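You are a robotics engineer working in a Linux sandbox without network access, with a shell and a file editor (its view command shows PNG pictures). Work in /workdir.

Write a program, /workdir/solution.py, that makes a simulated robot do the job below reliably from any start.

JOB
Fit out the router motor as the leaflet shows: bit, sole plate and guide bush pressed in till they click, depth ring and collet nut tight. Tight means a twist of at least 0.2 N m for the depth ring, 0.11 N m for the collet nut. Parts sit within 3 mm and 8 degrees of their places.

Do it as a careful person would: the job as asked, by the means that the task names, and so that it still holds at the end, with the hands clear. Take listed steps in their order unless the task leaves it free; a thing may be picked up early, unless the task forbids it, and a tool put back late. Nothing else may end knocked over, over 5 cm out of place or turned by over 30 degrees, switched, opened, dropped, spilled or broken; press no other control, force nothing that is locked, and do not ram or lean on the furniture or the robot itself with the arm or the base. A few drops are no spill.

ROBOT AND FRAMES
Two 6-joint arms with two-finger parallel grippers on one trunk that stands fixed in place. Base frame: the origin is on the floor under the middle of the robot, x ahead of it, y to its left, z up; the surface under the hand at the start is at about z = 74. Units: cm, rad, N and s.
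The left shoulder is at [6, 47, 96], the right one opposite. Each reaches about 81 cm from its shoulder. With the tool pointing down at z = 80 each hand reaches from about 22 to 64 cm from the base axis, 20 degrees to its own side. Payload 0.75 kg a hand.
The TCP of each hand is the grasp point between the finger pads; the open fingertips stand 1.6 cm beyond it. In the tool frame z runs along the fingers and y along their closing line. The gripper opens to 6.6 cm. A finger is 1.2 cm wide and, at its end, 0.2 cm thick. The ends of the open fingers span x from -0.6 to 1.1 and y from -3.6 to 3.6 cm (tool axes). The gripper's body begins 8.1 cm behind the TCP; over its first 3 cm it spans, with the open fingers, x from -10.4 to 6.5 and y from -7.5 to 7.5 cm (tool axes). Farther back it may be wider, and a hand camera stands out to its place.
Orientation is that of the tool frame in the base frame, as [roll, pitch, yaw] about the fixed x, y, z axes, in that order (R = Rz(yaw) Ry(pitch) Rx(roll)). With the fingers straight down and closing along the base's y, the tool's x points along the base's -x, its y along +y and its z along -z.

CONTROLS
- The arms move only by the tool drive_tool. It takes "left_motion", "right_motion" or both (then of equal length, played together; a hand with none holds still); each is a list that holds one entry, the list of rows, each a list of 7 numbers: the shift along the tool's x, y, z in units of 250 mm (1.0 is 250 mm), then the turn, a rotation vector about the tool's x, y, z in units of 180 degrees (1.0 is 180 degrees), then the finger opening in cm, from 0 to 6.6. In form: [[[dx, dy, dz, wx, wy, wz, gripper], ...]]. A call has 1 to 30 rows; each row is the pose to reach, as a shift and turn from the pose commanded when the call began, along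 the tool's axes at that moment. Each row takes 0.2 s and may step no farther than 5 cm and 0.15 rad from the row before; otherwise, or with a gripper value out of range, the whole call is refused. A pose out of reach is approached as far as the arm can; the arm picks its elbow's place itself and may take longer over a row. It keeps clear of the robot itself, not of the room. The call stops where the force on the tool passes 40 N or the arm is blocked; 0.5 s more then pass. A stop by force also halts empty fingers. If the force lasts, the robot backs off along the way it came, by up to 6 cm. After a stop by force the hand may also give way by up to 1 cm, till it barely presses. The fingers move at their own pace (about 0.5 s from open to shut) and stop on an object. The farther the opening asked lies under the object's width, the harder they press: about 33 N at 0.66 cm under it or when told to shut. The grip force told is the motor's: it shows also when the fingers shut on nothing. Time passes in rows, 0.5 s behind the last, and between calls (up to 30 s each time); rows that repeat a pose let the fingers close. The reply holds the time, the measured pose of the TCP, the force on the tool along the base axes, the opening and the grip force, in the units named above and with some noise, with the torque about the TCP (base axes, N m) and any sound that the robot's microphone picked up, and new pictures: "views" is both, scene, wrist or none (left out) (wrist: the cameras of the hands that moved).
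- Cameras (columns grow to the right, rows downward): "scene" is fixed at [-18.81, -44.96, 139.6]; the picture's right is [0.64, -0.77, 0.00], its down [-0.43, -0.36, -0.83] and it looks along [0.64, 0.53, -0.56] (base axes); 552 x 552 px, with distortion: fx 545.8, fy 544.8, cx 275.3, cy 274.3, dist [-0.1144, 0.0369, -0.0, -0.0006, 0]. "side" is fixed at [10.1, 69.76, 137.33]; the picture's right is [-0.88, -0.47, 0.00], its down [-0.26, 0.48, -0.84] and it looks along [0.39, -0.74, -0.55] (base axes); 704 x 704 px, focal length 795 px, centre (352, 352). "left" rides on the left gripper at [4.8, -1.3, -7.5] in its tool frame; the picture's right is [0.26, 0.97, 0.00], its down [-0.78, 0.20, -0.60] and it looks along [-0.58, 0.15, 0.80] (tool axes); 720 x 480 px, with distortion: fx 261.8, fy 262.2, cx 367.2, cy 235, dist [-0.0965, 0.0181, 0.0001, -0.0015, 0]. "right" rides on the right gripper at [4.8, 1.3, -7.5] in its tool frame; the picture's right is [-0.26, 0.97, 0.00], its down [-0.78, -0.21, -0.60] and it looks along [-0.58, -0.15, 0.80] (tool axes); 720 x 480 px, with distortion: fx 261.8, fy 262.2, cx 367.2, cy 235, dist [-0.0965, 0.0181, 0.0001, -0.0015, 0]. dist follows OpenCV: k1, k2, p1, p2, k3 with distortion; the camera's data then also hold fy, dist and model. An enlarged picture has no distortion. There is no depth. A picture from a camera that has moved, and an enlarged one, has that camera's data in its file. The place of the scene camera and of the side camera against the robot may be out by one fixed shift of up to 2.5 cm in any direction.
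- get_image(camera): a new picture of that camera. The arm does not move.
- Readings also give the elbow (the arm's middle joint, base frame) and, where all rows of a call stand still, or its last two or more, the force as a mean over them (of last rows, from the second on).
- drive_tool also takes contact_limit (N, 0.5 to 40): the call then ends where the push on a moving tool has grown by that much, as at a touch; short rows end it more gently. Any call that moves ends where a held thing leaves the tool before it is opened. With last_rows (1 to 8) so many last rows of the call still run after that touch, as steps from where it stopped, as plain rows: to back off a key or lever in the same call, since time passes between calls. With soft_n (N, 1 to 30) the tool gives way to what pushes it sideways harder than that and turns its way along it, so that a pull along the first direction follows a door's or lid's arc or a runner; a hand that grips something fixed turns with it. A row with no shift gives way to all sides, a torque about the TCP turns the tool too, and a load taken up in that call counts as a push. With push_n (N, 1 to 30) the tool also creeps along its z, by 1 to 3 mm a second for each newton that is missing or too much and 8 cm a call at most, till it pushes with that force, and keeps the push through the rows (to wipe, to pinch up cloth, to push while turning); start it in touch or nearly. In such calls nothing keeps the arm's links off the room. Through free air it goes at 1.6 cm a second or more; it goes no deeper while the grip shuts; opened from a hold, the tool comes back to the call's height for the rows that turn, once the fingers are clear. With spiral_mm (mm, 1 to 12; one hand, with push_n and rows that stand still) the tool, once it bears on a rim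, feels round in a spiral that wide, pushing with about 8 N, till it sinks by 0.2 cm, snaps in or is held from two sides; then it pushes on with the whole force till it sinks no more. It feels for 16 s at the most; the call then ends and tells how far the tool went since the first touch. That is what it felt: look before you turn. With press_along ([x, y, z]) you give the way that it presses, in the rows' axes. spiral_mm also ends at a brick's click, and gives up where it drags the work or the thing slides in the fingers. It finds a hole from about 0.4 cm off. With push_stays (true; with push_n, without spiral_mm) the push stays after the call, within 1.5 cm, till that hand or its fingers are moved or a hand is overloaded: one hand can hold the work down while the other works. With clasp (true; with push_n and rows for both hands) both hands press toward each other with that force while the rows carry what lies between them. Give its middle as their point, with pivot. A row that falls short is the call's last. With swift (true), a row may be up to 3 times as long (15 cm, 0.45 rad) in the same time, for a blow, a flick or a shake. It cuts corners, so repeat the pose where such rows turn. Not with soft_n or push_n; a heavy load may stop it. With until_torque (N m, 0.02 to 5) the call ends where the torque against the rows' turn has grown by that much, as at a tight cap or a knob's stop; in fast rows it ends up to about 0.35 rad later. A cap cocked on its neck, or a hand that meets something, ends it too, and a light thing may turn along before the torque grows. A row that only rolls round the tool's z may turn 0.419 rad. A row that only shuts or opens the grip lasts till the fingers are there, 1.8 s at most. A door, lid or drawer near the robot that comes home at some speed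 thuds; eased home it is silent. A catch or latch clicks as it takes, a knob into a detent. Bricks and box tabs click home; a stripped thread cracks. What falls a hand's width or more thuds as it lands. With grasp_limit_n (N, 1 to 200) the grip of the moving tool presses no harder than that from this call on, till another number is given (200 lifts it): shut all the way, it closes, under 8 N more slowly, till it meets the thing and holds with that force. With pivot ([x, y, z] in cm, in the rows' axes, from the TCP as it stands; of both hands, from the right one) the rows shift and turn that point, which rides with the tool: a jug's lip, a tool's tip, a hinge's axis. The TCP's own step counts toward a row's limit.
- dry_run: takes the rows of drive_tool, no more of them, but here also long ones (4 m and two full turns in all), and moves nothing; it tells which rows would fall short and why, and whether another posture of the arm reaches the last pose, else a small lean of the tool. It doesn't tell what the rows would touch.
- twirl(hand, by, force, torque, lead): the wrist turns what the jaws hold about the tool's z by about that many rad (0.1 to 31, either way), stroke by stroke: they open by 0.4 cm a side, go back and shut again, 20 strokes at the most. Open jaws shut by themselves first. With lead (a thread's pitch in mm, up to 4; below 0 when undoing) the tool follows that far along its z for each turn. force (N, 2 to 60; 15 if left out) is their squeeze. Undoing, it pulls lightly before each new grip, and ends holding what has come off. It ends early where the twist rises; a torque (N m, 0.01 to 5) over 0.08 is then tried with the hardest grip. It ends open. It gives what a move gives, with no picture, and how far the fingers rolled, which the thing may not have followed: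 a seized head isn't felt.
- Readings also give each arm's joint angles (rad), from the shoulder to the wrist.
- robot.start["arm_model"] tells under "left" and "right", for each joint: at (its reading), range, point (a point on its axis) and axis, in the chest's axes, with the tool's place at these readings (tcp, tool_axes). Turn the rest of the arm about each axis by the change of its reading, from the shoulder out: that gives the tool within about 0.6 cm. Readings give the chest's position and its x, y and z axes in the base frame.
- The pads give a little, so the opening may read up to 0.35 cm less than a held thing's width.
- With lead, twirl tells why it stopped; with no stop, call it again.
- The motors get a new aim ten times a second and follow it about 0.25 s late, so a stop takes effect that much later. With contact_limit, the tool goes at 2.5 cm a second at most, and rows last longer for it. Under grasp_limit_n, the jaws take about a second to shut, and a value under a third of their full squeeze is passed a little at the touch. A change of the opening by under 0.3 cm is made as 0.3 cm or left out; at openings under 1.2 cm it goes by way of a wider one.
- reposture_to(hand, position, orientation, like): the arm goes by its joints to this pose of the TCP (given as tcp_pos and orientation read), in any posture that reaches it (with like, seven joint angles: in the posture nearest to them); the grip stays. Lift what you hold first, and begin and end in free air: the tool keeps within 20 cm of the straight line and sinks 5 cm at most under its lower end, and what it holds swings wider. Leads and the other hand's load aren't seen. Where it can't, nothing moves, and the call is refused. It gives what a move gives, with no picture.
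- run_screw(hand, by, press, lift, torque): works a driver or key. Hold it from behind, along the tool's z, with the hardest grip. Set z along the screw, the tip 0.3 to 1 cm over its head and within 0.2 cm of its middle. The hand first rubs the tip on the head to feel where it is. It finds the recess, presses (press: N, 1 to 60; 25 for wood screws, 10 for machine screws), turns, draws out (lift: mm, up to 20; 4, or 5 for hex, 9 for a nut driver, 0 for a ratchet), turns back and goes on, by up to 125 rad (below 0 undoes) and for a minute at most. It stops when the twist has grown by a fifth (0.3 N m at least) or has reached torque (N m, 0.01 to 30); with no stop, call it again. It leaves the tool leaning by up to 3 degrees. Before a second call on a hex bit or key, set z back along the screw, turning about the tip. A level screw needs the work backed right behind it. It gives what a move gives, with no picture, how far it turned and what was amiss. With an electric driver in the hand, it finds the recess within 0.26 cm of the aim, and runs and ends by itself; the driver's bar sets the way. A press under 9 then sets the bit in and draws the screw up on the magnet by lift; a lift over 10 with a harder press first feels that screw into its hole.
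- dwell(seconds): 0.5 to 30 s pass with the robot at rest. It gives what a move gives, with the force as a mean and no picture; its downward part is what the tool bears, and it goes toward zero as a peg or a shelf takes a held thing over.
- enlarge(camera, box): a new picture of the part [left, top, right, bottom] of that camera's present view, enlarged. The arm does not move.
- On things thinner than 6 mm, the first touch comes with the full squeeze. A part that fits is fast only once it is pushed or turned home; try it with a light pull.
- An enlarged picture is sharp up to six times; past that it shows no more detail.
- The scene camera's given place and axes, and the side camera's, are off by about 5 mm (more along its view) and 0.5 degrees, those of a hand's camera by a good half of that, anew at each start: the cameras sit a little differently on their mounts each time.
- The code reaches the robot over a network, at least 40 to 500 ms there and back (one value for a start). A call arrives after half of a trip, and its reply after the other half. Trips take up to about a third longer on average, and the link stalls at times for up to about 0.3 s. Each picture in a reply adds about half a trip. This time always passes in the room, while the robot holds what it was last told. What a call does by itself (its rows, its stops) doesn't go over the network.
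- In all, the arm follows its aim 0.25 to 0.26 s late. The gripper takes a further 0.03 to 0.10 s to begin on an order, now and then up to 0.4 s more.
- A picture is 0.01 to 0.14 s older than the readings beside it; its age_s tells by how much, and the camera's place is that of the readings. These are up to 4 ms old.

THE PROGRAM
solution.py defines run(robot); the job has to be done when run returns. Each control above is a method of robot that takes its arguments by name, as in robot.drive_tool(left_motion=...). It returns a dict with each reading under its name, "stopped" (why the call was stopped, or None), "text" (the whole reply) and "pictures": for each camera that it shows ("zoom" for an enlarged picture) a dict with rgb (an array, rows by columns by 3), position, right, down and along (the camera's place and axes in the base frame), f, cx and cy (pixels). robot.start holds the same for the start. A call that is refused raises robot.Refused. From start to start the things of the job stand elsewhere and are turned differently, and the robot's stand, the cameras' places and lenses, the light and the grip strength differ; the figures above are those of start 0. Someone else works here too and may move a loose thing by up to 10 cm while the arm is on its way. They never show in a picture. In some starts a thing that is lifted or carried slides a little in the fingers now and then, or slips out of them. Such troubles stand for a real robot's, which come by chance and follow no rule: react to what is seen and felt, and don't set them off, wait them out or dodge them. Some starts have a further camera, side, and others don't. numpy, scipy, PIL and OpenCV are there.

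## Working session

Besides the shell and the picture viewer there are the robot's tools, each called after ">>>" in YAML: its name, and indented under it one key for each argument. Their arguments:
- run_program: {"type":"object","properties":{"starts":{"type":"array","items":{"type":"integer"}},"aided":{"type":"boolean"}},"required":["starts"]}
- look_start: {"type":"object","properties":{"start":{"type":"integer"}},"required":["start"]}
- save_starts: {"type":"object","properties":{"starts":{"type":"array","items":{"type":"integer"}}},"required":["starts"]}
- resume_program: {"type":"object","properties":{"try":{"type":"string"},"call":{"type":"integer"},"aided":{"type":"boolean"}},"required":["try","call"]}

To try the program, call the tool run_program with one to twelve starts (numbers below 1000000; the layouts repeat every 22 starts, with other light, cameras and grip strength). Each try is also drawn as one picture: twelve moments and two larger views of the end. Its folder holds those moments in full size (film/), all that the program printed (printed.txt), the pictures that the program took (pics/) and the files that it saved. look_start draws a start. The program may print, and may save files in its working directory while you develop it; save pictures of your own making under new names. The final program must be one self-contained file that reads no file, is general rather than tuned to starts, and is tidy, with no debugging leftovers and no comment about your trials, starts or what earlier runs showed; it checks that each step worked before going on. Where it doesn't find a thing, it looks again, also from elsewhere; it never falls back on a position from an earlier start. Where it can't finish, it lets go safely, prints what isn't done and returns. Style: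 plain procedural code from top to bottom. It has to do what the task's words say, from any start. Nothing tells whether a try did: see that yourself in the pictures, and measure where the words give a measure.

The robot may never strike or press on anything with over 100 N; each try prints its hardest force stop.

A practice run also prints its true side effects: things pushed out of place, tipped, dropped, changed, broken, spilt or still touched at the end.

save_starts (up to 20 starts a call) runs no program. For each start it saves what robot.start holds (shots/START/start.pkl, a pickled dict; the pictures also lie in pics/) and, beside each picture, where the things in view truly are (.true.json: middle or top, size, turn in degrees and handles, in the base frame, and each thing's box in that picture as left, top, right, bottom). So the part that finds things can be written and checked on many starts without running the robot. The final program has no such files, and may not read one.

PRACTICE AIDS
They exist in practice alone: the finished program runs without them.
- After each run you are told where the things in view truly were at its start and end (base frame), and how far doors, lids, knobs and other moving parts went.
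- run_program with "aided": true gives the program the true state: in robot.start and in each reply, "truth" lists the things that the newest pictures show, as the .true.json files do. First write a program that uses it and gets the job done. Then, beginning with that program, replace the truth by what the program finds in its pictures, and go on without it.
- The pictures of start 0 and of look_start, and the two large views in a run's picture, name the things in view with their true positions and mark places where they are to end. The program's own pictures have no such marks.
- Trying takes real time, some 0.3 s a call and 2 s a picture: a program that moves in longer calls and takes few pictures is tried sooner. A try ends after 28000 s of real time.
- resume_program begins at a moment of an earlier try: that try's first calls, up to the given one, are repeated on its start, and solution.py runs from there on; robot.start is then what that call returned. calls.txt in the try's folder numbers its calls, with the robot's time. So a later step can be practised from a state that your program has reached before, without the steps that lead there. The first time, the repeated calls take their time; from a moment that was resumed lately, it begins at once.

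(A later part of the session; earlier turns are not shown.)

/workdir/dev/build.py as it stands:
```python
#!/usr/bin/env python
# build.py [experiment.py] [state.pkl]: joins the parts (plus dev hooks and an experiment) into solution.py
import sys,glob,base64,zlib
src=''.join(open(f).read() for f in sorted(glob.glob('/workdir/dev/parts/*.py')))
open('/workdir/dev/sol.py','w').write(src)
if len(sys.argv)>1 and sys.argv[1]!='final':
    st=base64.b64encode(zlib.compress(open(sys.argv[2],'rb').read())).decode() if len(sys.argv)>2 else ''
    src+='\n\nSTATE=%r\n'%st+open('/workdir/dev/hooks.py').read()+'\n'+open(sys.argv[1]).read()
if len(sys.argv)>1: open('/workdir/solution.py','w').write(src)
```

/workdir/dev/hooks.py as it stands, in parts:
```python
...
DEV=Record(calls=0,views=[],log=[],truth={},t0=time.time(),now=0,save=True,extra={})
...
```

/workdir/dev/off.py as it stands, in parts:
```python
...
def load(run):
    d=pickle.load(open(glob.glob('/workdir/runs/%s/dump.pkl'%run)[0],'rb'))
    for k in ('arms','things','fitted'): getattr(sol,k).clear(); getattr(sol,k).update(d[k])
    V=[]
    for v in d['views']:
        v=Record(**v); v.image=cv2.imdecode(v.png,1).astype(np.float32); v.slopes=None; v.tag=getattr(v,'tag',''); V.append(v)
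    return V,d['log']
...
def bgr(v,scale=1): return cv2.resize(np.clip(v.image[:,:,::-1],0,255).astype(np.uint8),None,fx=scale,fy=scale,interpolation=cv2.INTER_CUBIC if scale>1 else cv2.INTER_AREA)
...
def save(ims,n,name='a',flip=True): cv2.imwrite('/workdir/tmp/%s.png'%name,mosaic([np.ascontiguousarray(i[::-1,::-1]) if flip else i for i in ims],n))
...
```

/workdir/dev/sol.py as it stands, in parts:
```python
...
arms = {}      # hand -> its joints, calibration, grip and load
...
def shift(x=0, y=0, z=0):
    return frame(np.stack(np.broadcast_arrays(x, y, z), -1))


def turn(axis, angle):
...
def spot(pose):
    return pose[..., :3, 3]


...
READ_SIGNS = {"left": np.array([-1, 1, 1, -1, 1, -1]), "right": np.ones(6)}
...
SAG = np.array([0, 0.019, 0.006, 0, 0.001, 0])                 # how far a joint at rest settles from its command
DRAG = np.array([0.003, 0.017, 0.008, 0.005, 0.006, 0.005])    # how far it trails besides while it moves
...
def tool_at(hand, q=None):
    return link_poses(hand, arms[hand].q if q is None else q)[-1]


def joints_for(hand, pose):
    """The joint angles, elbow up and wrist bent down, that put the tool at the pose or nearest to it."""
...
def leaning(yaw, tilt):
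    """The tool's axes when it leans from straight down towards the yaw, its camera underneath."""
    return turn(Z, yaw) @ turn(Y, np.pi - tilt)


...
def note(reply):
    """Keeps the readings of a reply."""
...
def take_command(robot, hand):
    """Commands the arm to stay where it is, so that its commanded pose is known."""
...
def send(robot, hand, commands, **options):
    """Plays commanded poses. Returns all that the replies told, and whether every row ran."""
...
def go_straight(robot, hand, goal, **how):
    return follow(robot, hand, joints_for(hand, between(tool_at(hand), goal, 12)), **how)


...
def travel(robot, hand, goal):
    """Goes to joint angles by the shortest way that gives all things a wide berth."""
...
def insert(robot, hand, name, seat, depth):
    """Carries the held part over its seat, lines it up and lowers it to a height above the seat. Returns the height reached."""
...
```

>>> resume_program:
  try: "028_start0"
  call: 737
  aided: true

```text
start 0: the program ran to its end; ended at 1160 s after 180 calls; force stops 0; side effects: none; picture: runs/029_start0/film.png
truly, at the start (base frame, cm): collet middle [40.4, -30.8, 75.3], turned -179.0 degrees; router base middle [31.2, 23.5, 78.8], turned 74.0 degrees; chip shield middle [47.0, -24.8, 76.9], turned -3.0 degrees; depth ring middle [32.5, -0.5, 74.7], turned 117.0 degrees; collet nut middle [33.2, -14.2, 75.1], turned -5.0 degrees; template bit middle [47.2, -19.7, 77.6], turned -93.0 degrees; sole plate middle [47.4, 30.1, 75.8], turned -51.0 degrees; guide bush middle [31.4, -26.1, 74.7], turned -121.0 degrees; collet block middle [47.2, -19.7, 74.9], turned -93.0 degrees; leaflet middle [67.1, 4.9, 87.3], turned -96.0 degrees; sole rest middle [47.4, 30.1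, 74.7], turned -51.0 degrees
truly, at the end (base frame, cm): router base middle [47.6, -1.0, 88.7], turned -90.0 degrees; chip shield middle [45.1, -1.0, 90.5], turned 90.0 degrees; depth ring middle [47.5, -1.0, 83.2], turned 167.0 degrees; collet nut middle [47.5, -1.0, 90.7], turned 46.0 degrees; template bit middle [47.5, -1.0, 92.0], turned -39.0 degrees; sole plate middle [47.6, -1.0, 93.4], turned -90.0 degrees; guide bush middle [31.2, -27.5, 74.7], turned -115.0 degrees; sole rest middle [47.4, 30.1, 74.7], turned -51.0 degrees; collet block middle [47.0, -19.8, 74.9], turned -93.0 degrees
  0.5   4.7   0.  ] [(0.74, array([ 0.07, -0.01,  0.09])), (0.75, array([0.06, 0.05, 0.11]))]
[881 t=1121 r=229] short 1.2357716017007334 [[11. 12. 12.  8.  4. -1. -2. -9. -9.]
 [ 8.  8.  7.  6.  5.  4.  3.  3.  2.]] [ 0.8  1.8 -0.1]
[883 t=1121 r=231] measure 0.19 [ 0.11 -0.03  1.24 -0.9   1.3  49.8 ] slip [ 0.01 -0.04 -0.12 -0.3   2.1   0.  ] [(0.75, array([ 0.07, -0.01,  0.1 ])), (0.76, array([0.08, 0.05, 0.1 ]))]
[892 t=1132 r=236] short 0.009562733622132669 [ 0.   0.7 -0.9]
[894 t=1132 r=238] measure 0.30 [-0.18 -0.21  0.14  1.   -2.4  49.7 ] slip [-0.21  0.08  0.03 -0.1  -2.7  -0.  ] [(0.71, array([ 0.08, -0.02,  0.08])), (0.71, array([0.04, 0.03, 0.13]))]
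[895 t=1132 r=239] height 0.13749737357716896 ([31.2, -27.5, 74.7], -115.0)
[895 t=1132 r=239] checkpoint bush_in
[896 t=1133 r=239] 4 [ 0.   -0.35  2.45] [ 0.9  1.5 -0.2] [-0.   -0.01 -0.    0.2   0.1  -0.2 ] 0.0
[897 t=1134 r=240] 6 [-0.45 -1.1   5.55] [0.7 0.2 0.3] [-0.17 -0.14 -0.33  0.1   0.6  -0.4 ] 0.0
[898 t=1135 r=241] 8 [-0.8 -1.2  9.4] [0.8 1.3 5.6] [-0.21 -0.26 -0.98 -0.1   0.9  -0.4 ] 0.0
[899 t=1136 r=241] 10 [-1.2  -1.85 11.6 ] [ 0.9  0.9 11.5] [-0.13 -0.19 -1.02  0.1   0.4  -0.4 ] 0.0
[900 t=1137 r=242] 12 [-1.65 -2.3  11.85] [-0.4 -0.2 12.8] [-0.11 -0.18 -1.03  0.2   0.3  -0.4 ] 0.0
[901 t=1138 r=244] 14 [-1.45 -2.2  12.45] [ 0.6  0.9 12.4] [-0.1  -0.16 -1.04  0.2   0.3  -0.5 ] 0.0
[902 t=1139 r=245] 16 [-1.75 -2.65 14.25] [ 3.2  1.3 16.4] [-0.11 -0.17 -1.04  0.2   0.4  -0.2 ] 0.0
[903 t=1140 r=246] 18 [-3.35 -3.3  15.05] [ 1.2  0.2 16.8] [-0.1  -0.18 -1.04  0.3   0.5  -0.2 ] 0.0
[904 t=1142 r=247] 20 [-3.95 -3.4  16.65] [ 1.4  0.5 20.7] [-0.1  -0.18 -1.05  0.2   0.4  -0.2 ] 0.0
[905 t=1142 r=248] 22 [-4.65 -3.65 17.3 ] [ 0.2  2.2 18. ] [-0.1  -0.18 -1.05  0.2   0.4  -0.2 ] 0.0
[906 t=1144 r=249] 24 [-4.75 -4.75 20.3 ] [ 1.8  3.1 23.2] [-0.11 -0.19 -1.06  0.2   0.3  -0.1 ] 0.0
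[907 t=1144 r=250] 26 [-5.65 -6.3  21.7 ] [ 1.9  1.3 21.1] [-0.1  -0.19 -1.06  0.6   0.4  -0.4 ] 0.0
[908 t=1146 r=251] 28 [-6.6  -6.95 25.15] [ 2.6  2.2 28.4] [-0.12 -0.21 -1.06  0.6   0.5  -0.3 ] 0.0
[909 t=1146 r=252] 30 [-7.9  -8.05 25.95] [ 3.5  1.5 27.9] [-0.12 -0.21 -1.06  0.6   0.5  -0.3 ] 0.0
[910 t=1148 r=253] 32 [-9.65 -8.8  28.  ] [ 1.   2.7 28. ] [-0.12 -0.24 -1.06  0.5   0.7  -0.2 ] 0.0
[914 t=1152 r=257] 0.26436217220675373 [ 0.01 -0.   -0.07 -0.5  -0.8  -0.  ]
[915 t=1152 r=259] 0.32091840955526335 [-0.01  0.01  0.39  0.7  -0.3  -0.  ]
[915 t=1152 r=259] checkpoint bush
[917 t=1160 r=262] end
```

```bash
cd /workdir/dev && head -40 ../runs/029_start0/printed.txt | cut -c1-220; python -c "
from off import *
V,log=load('029_start0')
ims=[bgr(v) for v in V if 765<v.call<800]; print([(v.call,v.hand) for v in V])
save(ims[:8],2)"
```

```text
[740 t=986 r=120] 0.8236887416372407 [-0.03  0.    9.19 -0.2  -0.4  -0.  ]
[741 t=986 r=121] 0.7950896264954278 [-0.    0.01  9.14 -0.3   0.2  -0.  ]
[742 t=986 r=121] ([47.5, -1.0, 93.5], -90.0)
[758 t=1002 r=131] 4 [ 1.1  -1.05  2.35] [ 4.4 -4.4  6.1] [ 0.02 -0.01 -0.04 -0.1  -0.2  -0.3 ] 3.59
[759 t=1004 r=132] 6 [-1.1   1.15  2.3 ] [-1.2  1.5  4.3] [ 0.04  0.02 -0.05 -0.    0.1   0.3 ] 3.6
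[760 t=1004 r=134] 8 [-0.5   0.4   4.15] [ 0.4 -1.9  6.5] [ 0.09  0.03 -0.04 -0.   -0.1   0.2 ] 3.61
[761 t=1006 r=134] 10 [-0.7   1.35  5.9 ] [-3.   1.3  7.7] [ 0.07  0.04 -0.04  0.1  -0.1   0.2 ] 3.6
[762 t=1006 r=135] 12 [0.8  0.7  8.05] [-1.7  0.3  8.8] [ 0.02  0.08 -0.04  0.4  -0.2   0.1 ] 3.6
[763 t=1008 r=136] 14 [ 1.65  0.55 10.65] [ 2.3 -3.  12.9] [-0.01  0.09 -0.05  0.5  -0.3  -0.  ] 3.6
[764 t=1008 r=137] 16 [ 0.5   2.05 12.2 ] [ 2.5 -1.6 15.5] [ 0.01  0.07 -0.07  0.5  -0.3   0.1 ] 3.6
[765 t=1010 r=138] 18 [-0.75  2.85 13.45] [ 4.2 -3.4 17.6] [ 0.02  0.06 -0.13  0.4  -0.5   0.1 ] 3.59
[766 t=1010 r=139] 20 [-2.85  4.55 14.65] [ 0.8 -1.9 18.8] [ 0.03  0.07 -0.14  0.5  -0.6   0.1 ] 3.59
   [767 drive_tool t=1011.8] None ['heard: snap']
[767 t=1012 r=140] 22 [-3.25  5.5  16.25] [ 0.4 -0.2 20.3] [ 0.03  0.05 -0.16  0.5  -0.9   0.2 ] 3.6
[770 t=1015 r=142] 0.7464033390172843 [-0.15 -0.01  9.04  0.1   0.5   0.  ]
[771 t=1015 r=143] 0.8408003851161658 [ 0.    0.    9.02 -0.2  -0.   -0.  ]
[772 t=1015 r=144] ([47.5, -1.0, 93.4], -90.0)
[772 t=1015 r=144] checkpoint sole
[772 t=1015 r=144] bush (np.float64(1.621482361645941), 'right') tilt 29.999999999999993 90.00013526674337 50.18205649972092
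[775 t=1024 r=149] look 0.77 [ 0.05  0.05  0.12  0.    0.   -0.  ]
[777 t=1026 r=150] look 0.79 [ 0.02  0.04  0.04  0.    0.   -0.  ]
[783 t=1033 r=153] at grip [ 0.16  0.12  0.14 -0.1   0.1  -0.  ]
[784 t=1035 r=154] opening 2.59 33.2 [ 0.07  0.06  0.14  0.   -0.   -0.3 ]
   [785 drive_tool t=1036.2] stopped in row 3 (right hand): the held thing left the tool; the commanded pose is now the measured one ['stopped in row 3 (right hand): the held thing left the tool; the commanded pose is no
[787 t=1037 r=156] held 0.09 [-0.04 -0.04  0.03 -2.4   1.9  -0.3 ] 0.0
[787 t=1037 r=156] checkpoint bush_held
[791 t=1045 r=161] measure 0.18 [ 0.08  0.21  3.15 -0.3  -1.7  49.9 ] slip [ 0.18 -0.01 -0.15 -0.9  -1.8  -0.  ] [(0.64, array([ 0.04, -0.01,  0.1 ])), (0.62, array([0.03, 0.  , 0.06]))]
[794 t=1047 r=163] measure 0.15 [-0.17 -0.22  1.59 -1.8   4.2  50.  ] slip [-0.16  0.01 -0.03  0.3   4.1   0.  ] [(0.71, array([ 0.07, -0.02,  0.08])), (0.7, array([0.  , 0.01, 0.06]))]
[803 t=1056 r=170] short 1.3079096950746134 [[ 4.  5.  5.  2.  2.  3.  1.  2.]
 [-5. -4. -4. -5. -4. -4. -5. -5.]] [-1.9 -2.7  3.8]
[805 t=1056 r=172] measure 0.14 [-0.21  0.17  1.4  -0.1   1.6  49.9 ] slip [-0.07  0.21 -0.07  0.4   2.5   0.  ] [(0.72, array([0.06, 0.  , 0.09])), (0.71, array([ 0.03, -0.  ,  0.06]))]
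[808 t=1059 r=174] measure 0.17 [-0.39  0.19  2.26  3.9   5.   49.7 ] slip [-0.01  0.1  -0.01  4.7   0.6   0.  ] [(0.69, array([ 0.04, -0.  ,  0.1 ])), (0.67, array([0.03, 0.01, 0.05]))]
[811 t=1062 r=178] measure 0.15 [-0.05  0.26  1.23  0.9   3.2  49.9 ] slip [ 0.11  0.08 -0.13  1.9   2.3   0.  ] [(0.72, array([ 0.06, -0.01,  0.09])), (0.7, array([0.05, 0.  , 0.07]))]
[824 t=1074 r=187] short 1.0319524914072957 [[ 6.  8.  8.  7.  4.  3.  2.  2. -0.  3.]
 [-7. -5. -5. -6. -7. -8. -8. -7. -8. -7.]] [-2.  -0.8  2.6]
[826 t=1074 r=189] measure 0.18 [ 0.17  0.35  1.05  4.6  -0.2  50.4 ] slip [ 0.27  0.   -0.17  3.8  -0.3   0.  ] [(0.75, array([ 0.06, -0.01,  0.09])), (0.72, array([0.08, 0.03, 0.04]))]
[829 t=1076 r=192] measure 0.15 [-0.05  0.32  1.41  7.2   8.4  50.5 ] slip [ 0.08  0.11 -0.07  5.9   5.1   0.  ] [(0.74, array([ 0.05, -0.  ,  0.11])), (0.73, array([0.06, 0.02, 0.07]))]
[832 t=1079 r=196] measure 0.17 [ 0.07  0.26  0.87  2.6  -0.6  50.1 ] slip [ 0.2   0.12 -0.13  2.   -2.1  -0.  ] [(0.74, array([ 0.07, -0.02,  0.09])), (0.73, array([0.05, 0.01, 0.05]))]
[840 t=1087 r=201] short 0.6221665854110086 [[ -2.  -3.  -5.  -8. -12. -14. -18.]
 [ -7.  -8.  -9.  -9. -11. -14. -15.]] [-2.4 -3.2  0.8]
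[(740, 'left'), (741, 'right'), (770, 'left'), (771, 'right'), (775, 'right'), (777, 'right'), (787, 'right'), (790, 'left'), (791, 'right'), (793, 'left'), (794, 'right'), (804, 'left'), (805, 'right'), (807, 'left'), (808, 'right'), (810, 'left'), (811, 'right'), (825, 'left'), (826, 'right'), (828, 'left'), (829, 'right'), (831, 'left'), (832, 'right'), (841, 'left'), (842, 'right'), (844, 'left'), (845, 'right'), (847, 'left'), (848, 'right'), (864, 'left'), (865, 'right'), (867, 'left'), (868, 'right'), (870, 'left'), (871, 'right'), (882, 'left'), (883, 'right'), (893, 'left'), (894, 'right'), (914, 'left'), (915, 'right')]
```

View /workdir/tmp/a.png

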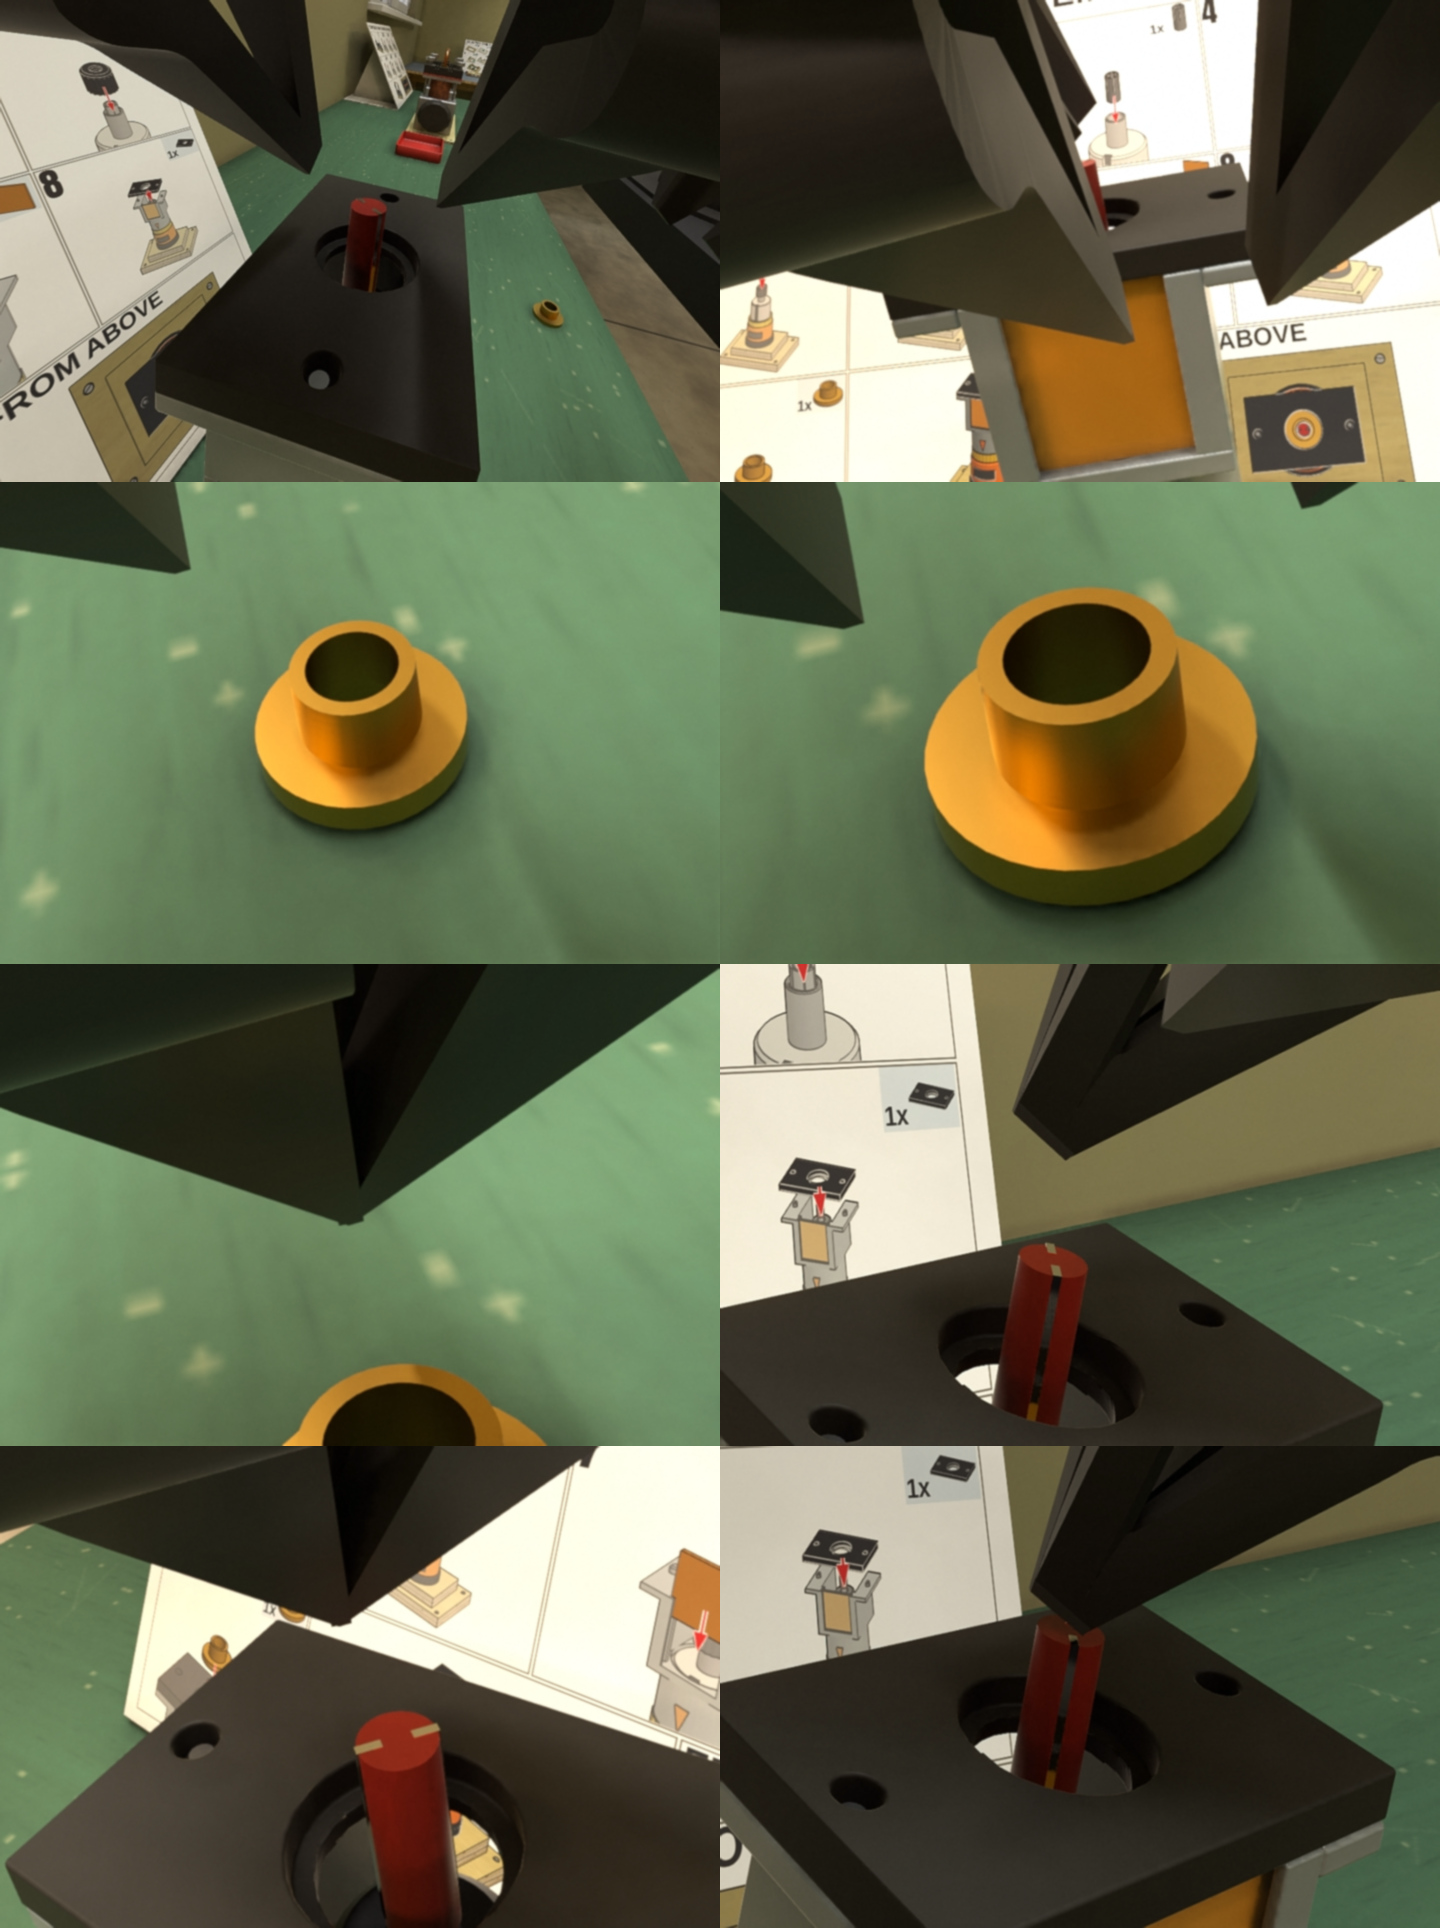

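```bash
cd /workdir/dev && cat > x14.py <<'E'
def experiment(robot):
    hand='left'; a=arms[hand]
    go_straight(robot,hand,shift(z=4)@tool_at(hand))
    def dw(s=12): note(robot.dwell(seconds=s))
    def show(tag): print(tag,((a.q-a.offset-joints_for(hand,a.command))*1000).round(1))
    dw(30); dw(30); show('start')
    for k in range(4): send(robot,hand,[a.command]); dw(); show('same')
    for k in range(6): send(robot,hand,[a.command@shift(z=0.05*(-1)**k)]); dw(); show('shift')
    for k in range(6): send(robot,hand,[a.command@turn(Y,0.002*(-1)**k)]); dw(); show('turn')
    for k in range(6): send(robot,hand,[a.command@turn(Y,0.02*(-1)**k)]*3); dw(); show('TURN')
    for k in range(6):
        a.command=a.command@turn(Y,0.002*(-1)**k); q=joints_for(hand,a.command); t=DEV.now
        note(robot.reposture_to(hand=hand, position=spot(a.command).tolist(), orientation=Rotation.from_matrix(a.command[:3, :3]).as_euler("xyz").tolist(),like=np.insert(q * READ_SIGNS[hand], 2, 0).tolist()))
        t=DEV.now-t; dw(); show('repo %.1f'%t)
E
python build.py x14.py ../runs/029_start0/state_sole.pkl
```

```text
(no output)
```

>>> resume_program:
  try: "029_start0"
  call: 772

```text
start 0: the program ran to its end; ended at 1456 s after 59 calls; force stops 0; side effects: none; picture: runs/030_start0/film.png
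truly, at the start (base frame, cm): collet middle [40.4, -30.8, 75.3], turned -179.0 degrees; router base middle [31.2, 23.5, 78.8], turned 74.0 degrees; chip shield middle [47.0, -24.8, 76.9], turned -3.0 degrees; depth ring middle [32.5, -0.5, 74.7], turned 117.0 degrees; collet nut middle [33.2, -14.2, 75.1], turned -5.0 degrees; template bit middle [47.2, -19.7, 77.6], turned -93.0 degrees; sole plate middle [47.4, 30.1, 75.8], turned -51.0 degrees; guide bush middle [31.4, -26.1, 74.7], turned -121.0 degrees; collet block middle [47.2, -19.7, 74.9], turned -93.0 degrees; leaflet middle [67.1, 4.9, 87.3], turned -96.0 degrees; sole rest middle [47.4, 30.1, 74.7], turned -51.0 degrees
truly, at the end (base frame, cm): router base middle [47.5, -1.0, 88.7], turned -90.0 degrees; chip shield middle [45.1, -1.0, 90.5], turned 90.0 degrees; depth ring middle [47.5, -1.0, 83.2], turned 167.0 degrees; template bit middle [47.6, -1.0, 92.0], turned -39.0 degrees; sole plate middle [47.5, -1.0, 93.4], turned -90.0 degrees; guide bush middle [31.4, -26.1, 74.7], turned -121.0 degrees; leaflet middle [67.1, 4.9, 87.3], turned -96.0 degrees; collet block middle [47.0, -19.8, 74.9], turned -93.0 degrees; sole rest middle [47.4, 30.1, 74.7], turned -51.0 degrees
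start [ 3.5 22.5  2.3 -1.3  6.8  1.6]
same [ 3.5 22.5  2.7 -1.4  6.5  1.8]
same [ 3.7 22.1  3.3 -1.5  6.3  2.1]
same [ 3.7 22.1  3.3 -1.5  6.3  2.1]
same [ 3.7 22.1  3.3 -1.5  6.3  2.1]
shift [ 4.2 21.   4.  -1.6  6.9  2.4]
shift [ 3.5 22.5  2.7 -1.4  6.5  1.8]
shift [ 4.8 21.4  5.7 -2.9  6.5  4.4]
shift [ 4.6 22.8  2.8 -1.9  6.7  3. ]
shift [ 4.6 21.3  6.2 -2.4  5.1  4.2]
shift [ 4.6 23.   7.7 -2.2  4.9  4.5]
turn [ 5.  20.5 10.4 -5.7  2.4  7.7]
turn [ 4.9 21.8  6.5 -3.2  5.5  5.2]
turn [ 5.3 20.7  9.1 -5.5  3.5  7.2]
turn [ 4.3 21.5  8.4 -3.4  3.9  5.8]
turn [ 5.7 19.6 17.2 -6.2  0.2 10.8]
turn [ 4.8 20.1 13.9 -4.5  0.9  8.7]
TURN [ 4.6  9.2 21.  -0.2 -8.6  4.7]
TURN [ 1.9 21.6 14.8  4.2 -1.6  2.5]
TURN [ 4.7  9.8 22.9 -1.9 -7.2  8.2]
TURN [ 2.6 20.5 23.1  1.1 -7.3  9.5]
TURN [ 3.7  9.8 16.9  3.6 -2.7  6. ]
TURN [ 1.  20.  10.9 10.   1.7  0.3]
repo 0.8 [-0.5 19.8  8.9  6.7 -0.2  2.2]
repo 0.8 [-1.7 22.3  3.   9.8  2.8 -1.6]
repo 0.8 [-1.3 20.3  7.9  7.1 -0.3  1.2]
repo 0.8 [-1.9 21.7  5.1  9.5  1.6 -0.8]
repo 0.9 [-1.7 20.4  8.6  7.1 -1.3  1.4]
repo 0.8 [-2.1 21.6  6.1  9.4  0.8 -0.6]
[831 t=1456 r=171] end
```

```bash
cd /workdir/dev && cat > x15.py <<'E'
def aim(robot,hand,q):
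    a=arms[hand]; q=q-a.offset; a.command=tool_at(hand,q)
    return note(robot.reposture_to(hand=hand, position=spot(a.command).tolist(), orientation=Rotation.from_matrix(a.command[:3, :3]).as_euler("xyz").tolist(),like=np.insert(q * READ_SIGNS[hand], 2, 0).tolist()))
EPS=np.array([.0008,.0005,.0005,.0013,.0013,.0013])
def experiment(robot):
    rng=np.random.default_rng(0)
    for hand,T in (('left',shift(z=5)@tool_at('left')),('right',shift(35,-22,82)@leaning(0.5,0.6))):
        a=arms[hand]
        travel(robot,hand,joints_for(hand,T)); take_command(robot,hand)
        edge=np.array([-SAG-DRAG,-SAG+DRAG])
        for d in [(0,0,0)]*3+[(0,0,-.15)]*8+[(.1,0,0),(0,0,0),(0,.1,0),(0,0,0),(-.1,-.1,0),(0,0,0)]+[(0,0,-.15)]*4+[(0,0,.5)]*3+[(0,0,0)]*2+[(0,0,-.4)]*4+[(0,0,0)]*2:
            T=shift(*d)@T; qt=joints_for(hand,T); q0=a.q; s=np.clip((qt-a.q)/EPS,-1,1)
            cmd=qt+edge.mean(0)+s*(edge[1]-edge[0])/2; t0=DEV.now
            aim(robot,hand,cmd)
            miss=qt-a.q
            DEV.log.append(dict(kind='aim',hand=hand,q0=q0,qt=qt,cmd=cmd,q=a.q,dt=DEV.now-t0,d=d))
            print(d,((spot(tool_at(hand))-spot(T))*100).round(),(miss*1000).round(1),(s).round(1),((cmd-a.q)*1000).round(1))
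            edge[1]+=0.7*miss*np.maximum(s,0); edge[0]+=0.7*miss*np.maximum(-s,0)
        print(edge*1000)
E
python build.py x15.py ../runs/029_start0/state_sole.pkl
```

```text
(no output)
```

>>> resume_program:
  try: "029_start0"
  call: 772

```text
start 0: the program ran to its end; ended at 1077 s after 68 calls; force stops 0; side effects: none; picture: runs/031_start0/film.png
truly, at the start (base frame, cm): collet middle [40.4, -30.8, 75.3], turned -179.0 degrees; router base middle [31.2, 23.5, 78.8], turned 74.0 degrees; chip shield middle [47.0, -24.8, 76.9], turned -3.0 degrees; depth ring middle [32.5, -0.5, 74.7], turned 117.0 degrees; collet nut middle [33.2, -14.2, 75.1], turned -5.0 degrees; template bit middle [47.2, -19.7, 77.6], turned -93.0 degrees; sole plate middle [47.4, 30.1, 75.8], turned -51.0 degrees; guide bush middle [31.4, -26.1, 74.7], turned -121.0 degrees; collet block middle [47.2, -19.7, 74.9], turned -93.0 degrees; leaflet middle [67.1, 4.9, 87.3], turned -96.0 degrees; sole rest middle [47.4, 30.1, 74.7], turned -51.0 degrees
truly, at the end (base frame, cm): router base middle [47.5, -1.0, 88.7], turned -90.0 degrees; chip shield middle [45.1, -1.0, 90.5], turned 90.0 degrees; depth ring middle [47.5, -1.0, 83.2], turned 167.0 degrees; template bit middle [47.6, -1.0, 92.0], turned -39.0 degrees; sole plate middle [47.5, -1.0, 93.4], turned -90.0 degrees; guide bush middle [31.4, -26.1, 74.7], turned -121.0 degrees; collet block middle [47.0, -19.8, 74.9], turned -93.0 degrees; leaflet middle [67.1, 4.9, 87.3], turned -96.0 degrees; sole rest middle [47.4, 30.1, 74.7], turned -51.0 degrees
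 1.  -1.   0.9  1.  -1. ] [  4.8  -0.2 -13.6  20.5   7.6 -16.4]
(0, 0, 0) [4. 7. 2.] [  0.7  -0.6   0.5  22.5   0.6 -15.9] [ 1.   1.  -0.7  1.   1.  -1. ] [  4.9  -1.2 -10.6  37.9   7.2 -30.6]
(-0.1, -0.1, 0) [2. 6. 4.] [ -2.2   0.3   4.1 -41.8   0.6  41.8] [ 1. -1.  1.  1.  1. -1.] [  2.3 -33.    6.  -10.7   7.6  16. ]
(0, 0, 0) [-1. -6. -1.] [ 0.9  0.5 -2.   8.3 -1.  -9.3] [-1.   0.5  1.  -1.   0.5  1. ] [ -1.5  -8.4   2.7  16.9   3.6 -17.9]
(0, 0, -0.15) [ 0. -6. -1.] [ -2.4  -0.4  -0.8 -15.8  -6.3  14.9] [ 1.  1. -1. -1.  1.  1.] [  0.7  -1.2 -14.   -1.3   0.8  -0.2]
(0, 0, -0.15) [4. 7. 1.] [ -1.6  -1.2   5.  -36.9   1.4  35.8] [-1.  1. -1. -1. -1.  1.] [ -3.4  -2.3  -8.8 -33.5  -1.9  31.1]
(0, 0, -0.15) [ 4. 12.  7.] [  1.4   0.5   0.9  32.1   2.5 -31.9] [-1.  1.  1. -1.  1.  1.] [ -1.5  -1.5   4.2   9.7   5.2 -11.5]
(0, 0, -0.15) [-2. -2. -3.] [  0.1  -1.2  -4.9  52.1  -6.3 -55.4] [ 1.  1.  1.  1.  1. -1.] [  1.6  -2.9  -0.9  53.9  -1.9 -51.9]
(0, 0, 0.5) [ -7. -14.  -7.] [  0.8   1.1   1.6 -70.9   5.3  75.7] [ 0.2 -1.  -1.   1.  -1.  -1. ] [  0.9 -32.   -8.7 -32.6   3.   40.4]
(0, 0, 0.5) [ 4.  0. -2.] [  1.2  -1.1   0.6   8.6   0.5 -11.7] [ 1. -1.  1.  1. -1. -1.] [  2.9 -33.5   1.2  -2.8   1.8   6. ]
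(0, 0, 0.5) [3. 0. 8.] [-0.6  1.8 -0.5  2.9 -2.5 -5.8] [ 1. -1. -1.  1. -1. -1.] [  1.9 -31.3  -9.6  -2.4  -0.8   3.7]
(0, 0, 0) [4. 5. 5.] [ -1.    0.    1.    6.1  -2.  -10.9] [-0.7  1.  -0.9  1.  -1.  -1. ] [-2.3 -2.5 -8.   2.8 -2.  -5.5]
(0, 0, 0) [ 0. -6. -1.] [ -0.    0.3  -0.  -18.4  -1.5  16.6] [-1.  0.  1.  1. -1. -1.] [ -2.4 -16.7   1.  -17.4  -2.9  14.5]
(0, 0, -0.4) [-1. 15. 13.] [ -1.3   2.7  -1.   37.7   0.7 -34.1] [-0.  1.  1. -1.  1.  1.] [ -1.5   0.3  -0.1  37.8   0.8 -36.1]
(0, 0, -0.4) [-6. -8. -6.] [  2.8   0.7  -0.3 -17.9   6.6  21.9] [-1.   1.  -0.4 -1.   1.   1. ] [ 0.3  0.2 -6.3  8.6  7.2 -3.9]
(0, 0, -0.4) [ -8. -14. -10.] [ -0.4  -0.5  -0.3 -42.7   1.2  38.6] [ 1.   1.   0.6 -1.   1.   1. ] [  1.7  -0.5  -1.9 -28.7   6.4  28.2]
(0, 0, -0.4) [2. 5. 3.] [-1.4 -0.3  0.9 -1.1 -2.  -4.1] [-0.5  1.   0.2 -1.   1.   1. ] [ -1.4  -0.7  -2.5 -17.    4.   12.5]
(0, 0, 0) [-8. -3. -9.] [ -0.9  -1.4   0.3 -19.5   2.3  26. ] [-1.  -0.7  1.  -0.8 -1.  -1. ] [ -2.  -27.8   0.6 -35.8  -0.2  35.5]
(0, 0, 0) [3. 7. 7.] [ 0.3  1.1  0.5 11.9  0.9 -2.1] [-1.  -1.   0.6 -1.   1.   1. ] [ -1.4 -31.3  -0.8 -16.1   5.5  11.6]
[[ -1.499 -31.688  -8.944 -19.717  -0.86   27.699]
 [  1.807  -0.603   0.695 -11.902   5.229  12.236]]
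[840 t=1077 r=33] end
```

```bash
cd /workdir/runs && cat 031_start0/printed.txt | head -40
```

```text
(0, 0, 0) [  1.   0. -18.] [ 0.  -1.3 -2.9 -0.3  1.7 -0.1] [-0.6 -1.   1.  -1.   1.  -1. ] [ -1.7 -37.3  -0.9  -5.3   6.7  -5.1]
(0, 0, 0) [ -8.  10. -22.] [ 0.1  0.7 -5.6 -2.8 -2.8  5. ] [ 0.  -1.  -1.  -0.2  1.  -0. ] [  0.2 -36.1 -19.6  -3.8   3.4   4.7]
(0, 0, 0) [ 16.  -9. -16.] [ 0.5 -3.5  0.1 -2.   8.7 -5.2] [ 0.2  1.  -1.  -1.  -1.   1. ] [  1.   -5.5 -17.8  -7.6   1.7  -0.2]
(0, 0, -0.15) [  2.  -2. -24.] [-0.1 -8.8 10.  -1.1 -8.4  4.3] [ 0.7 -1.   1.  -1.   1.  -1. ] [  2.  -45.2  10.   -8.1  -4.2  -0.5]
(0, 0, -0.15) [ -9.   6. -78.] [ -0.4 -10.8  -1.5   0.6  -8.5   1.2] [-0.1 -1.   1.  -1.  -1.   1. ] [ -0.6 -53.3   5.5  -7.2  -9.4   2.5]
(0, 0, -0.15) [ -2.   7. -23.] [ -0.4   3.2 -12.5   0.4   6.6  -1.4] [-0.5 -1.   1.  -0.4 -1.   1. ] [ -1.7 -46.9  -6.6  -3.3  -0.3   0.8]
(0, 0, -0.15) [  6. -10.  -2.] [-0.  -6.1  9.4  1.8 -2.7 -3.8] [-0.4  1.  -1.  -0.5  1.   1. ] [ -1.5 -10.5  -8.4  -2.6  -4.3  -2.6]
(0, 0, -0.15) [  5.  -1. -14.] [ 0.  -7.6 11.3 -3.6 -8.1  4. ] [-0.  -1.   1.   0.5 -1.  -0.5] [ -0.2 -55.4   8.5  -1.4 -10.4   2.2]
(0, 0, -0.15) [-6.  1. -0.] [ -0.1   6.  -12.6   4.6   8.6   0.6] [ 0. -1.  1. -1. -1.  1.] [ -0.1 -47.2  -7.5  -2.    0.7  -0.8]
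(0, 0, -0.15) [ 7.  5. -1.] [-0.1  1.6 -2.6 -4.   3.4  3.8] [-0.2  1.  -1.   1.   1.   1. ] [ -0.6  -7.1 -13.8  -0.2  -0.1   2.8]
(0, 0, -0.15) [4. 3. 5.] [ 0.3  1.   0.4 -4.4  0.9 -4.9] [-0.1  1.   1.  -1.  -0.9  1. ] [-0.  -6.5 -3.3 -7.8 -1.  -3.2]
(0.1, 0, 0) [ 2.  3. -9.] [-0.8 -0.3 -2.5  1.2  1.3 -2.6] [ 1.  1. -1. -1.  1. -1.] [  2.2  -7.1 -15.6  -5.2   0.2  -3. ]
(0, 0, 0) [ 4.  4. -5.] [-0.9  0.3 -2.2  0.3  1.7 -0.4] [-1.  -0.5 -1.   0.9  1.  -1. ] [ -3.9 -39.  -17.    1.    1.6  -2.5]
(0, 0.1, 0) [ 4. -8. -3.] [ 1.3 -2.3  3.1 -2.3  2.3  3.6] [ 0.7 -1.   1.  -0.7  0.   1. ] [  2.9 -51.1  -0.3  -6.8   2.2   1.8]
(0, 0, 0) [-2. -5. 10.] [ 1.4  0.3  2.8 -2.5 -0.1  2. ] [ 1. -1.  1. -1.  1.  1.] [  4.5 -50.1   1.6  -9.2   1.    2.8]
(-0.1, -0.1, 0) [-8.  4.  8.] [-0.5  1.4  0.2  1.9 -4.6 -0.5] [-1.  -0.9  1.  -1.  -1.   0. ] [ -4.2 -47.    1.   -6.5  -6.   -0.5]
(0, 0, 0) [7. 1. 6.] [ 0.9  1.5 -0.  -6.2  3.6  1.3] [-0.6  1.   0.4  1.  -1.  -0.4] [-1.6 -5.5 -4.  -5.  -1.   0.4]
(0, 0, -0.15) [  2.   5. -12.] [-0.7 -0.5 -2.1 -0.5 -0.  -2.3] [ 1.   1.   1.  -1.  -0.7  1. ] [ 3.4 -6.5 -1.3 -7.6 -1.6 -0.1]
(0, 0, -0.15) [-5.  3.  3.] [-1.4 -0.   0.4  4.9 -4.1 -2.1] [-0.9 -1.   1.  -1.  -1.   0.6] [ -4.5 -49.4  -0.2  -2.5  -6.2  -2. ]
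(0, 0, -0.15) [ -9.  -8. -16.] [ 2.   0.7 -6.5  1.   5.3 -2.5] [-1.  -0.7  1.   1.  -1.   0.8] [ -2.5 -41.5  -6.9  -2.2   0.4  -3. ]
(0, 0, -0.15) [-1. -4.  3.] [ 0.1 -1.8  3.7  1.2 -2.3  1.5] [ 1.   0.8 -1.  -0.1  0.7  0.4] [  3.8 -13.3 -12.6  -2.1  -1.6  -0.3]
(0, 0, 0.5) [ 1.  1. -8.] [-0.6  1.4 -6.   2.9  4.9 -3.1] [ 0.1 -1.  -1.   1.   1.  -1. ] [  0.1 -47.7 -19.8   0.4   4.8  -5.2]
(0, 0, 0.5) [-0. -2. 10.] [ 0.4 -1.1  5.3 -1.  -3.3  1.2] [-0.8  1.  -1.   1.   1.  -1. ] [ -2.1  -8.4 -12.7  -1.5   0.1  -3.1]
(0, 0, 0.5) [-1. -5. -1.] [ 0.1 -3.6  6.2  1.  -4.1  1.1] [ 0.5  1.  -1.   1.   1.  -1. ] [  2.  -11.7  -8.1  -0.1  -3.1  -2.3]
(0, 0, 0) [ 2. -0. -2.] [ 0.2 -2.2  4.2 -2.2 -2.5  2.8] [ 0.2 -1.   1.   0.8 -1.   0.9] [  1.2 -50.3  -0.7  -3.   -3.7   1.5]
(0, 0, 0) [ 3.  1. -1.] [-0.  -2.3  4.8 -2.2 -3.   2.8] [ 0.3 -1.   1.  -1.  -1.   1. ] [  1.4 -52.    2.8  -6.1  -6.    3.4]
(0, 0, -0.4) [2. 4. 9.] [-0.2 -2.   7.9 -3.4 -7.3  5. ] [-0. -1.  1. -1. -1.  1.] [  0.1 -53.3   9.3  -8.8 -12.3   7.5]
(0, 0, -0.4) [ 3.  4. -8.] [-0.1  0.8 -3.2 -2.5  2.6 -4.1] [-0.3 -1.   1.  -1.  -1.   1. ] [ -0.5 -51.9   3.8 -10.3  -7.6   1.9]
(0, 0, -0.4) [ -2.   1. -26.] [ 0.  -1.  -6.   1.   2.9 -0.6] [-0.1 -0.6  1.  -1.  -1.   1. ] [  0.2 -44.2  -1.3  -8.5  -5.4   2.5]
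(0, 0, -0.4) [-2.  1. 11.] [ 0.   3.5 -3.5  0.8  2.4 -2.6] [ 0. -1.  1. -1. -1.  1.] [  0.5 -49.   -3.   -8.   -3.9   0.1]
(0, 0, 0) [-4.  0. 16.] [-0.   2.3  0.3  1.3 -1.4  0.8] [ 0.   1.  -1.   0.6  1.  -1. ] [ 0.5 -8.3 -9.7 -1.5 -3.2 -1.9]
(0, 0, 0) [ 8. -3. -7.] [ 0.1  0.7 -4.5 -0.1  8.5 -0.6] [-0.   1.   0.6  1.  -1.   0.6] [ 0.4 -8.2 -8.  -1.2  3.9 -0.3]
[[ -2.916 -50.048  -9.753  -8.225   1.309  -2.11 ]
 [  3.721  -8.468  -3.835  -1.138  -2.807   0.659]]
(0, 0, 0) [11. -0.  9.] [  2.5   1.5   2.4 -12.9   1.3  10.4] [-1.  -1.  -0.8 -1.   0.3  1. ] [ -0.5 -34.5 -10.  -17.9   1.8  15.4]
(0, 0, 0) [ 6. 14. 12.] [-1.7  1.1  3.2 -5.5 -0.6  8.6] [ 1.  1.  1. -1.  1.  1.] [  1.3  -0.9   5.2 -19.5   4.7  20.8]
(0, 0, 0) [-7.  4. -2.] [ -3.4  -0.5  -2.3  23.6  -3.7 -20.9] [-1.   1.   1.  -1.  -0.4  1. ] [-4.7 -1.7  1.9  5.7 -7.4 -2.6]
(0, 0, -0.15) [-6. -1. -1.] [  2.3   1.6   0.9 -30.3   7.6  34.1] [-1.  1. -1. -1. -1.  1.] [ -1.4   0.  -11.7 -31.7  -0.6  37.8]
(0, 0, -0.15) [10.  8.  7.] [  0.1  -0.5   1.2  26.   -1.9 -33.9] [ 1.  1.  1. -1.  1.  1.] [ 1.9 -1.   3.8  3.4  2.9 -6.4]
(0, 0, -0.15) [ 1. -4. -3.] [  0.1  -0.9   0.6 -12.3  -1.   16.3] [ 0.1  1.   1.  -1.  -0.2 -1. ] [  0.2  -1.7   4.  -16.6  -1.4  11.3]
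```

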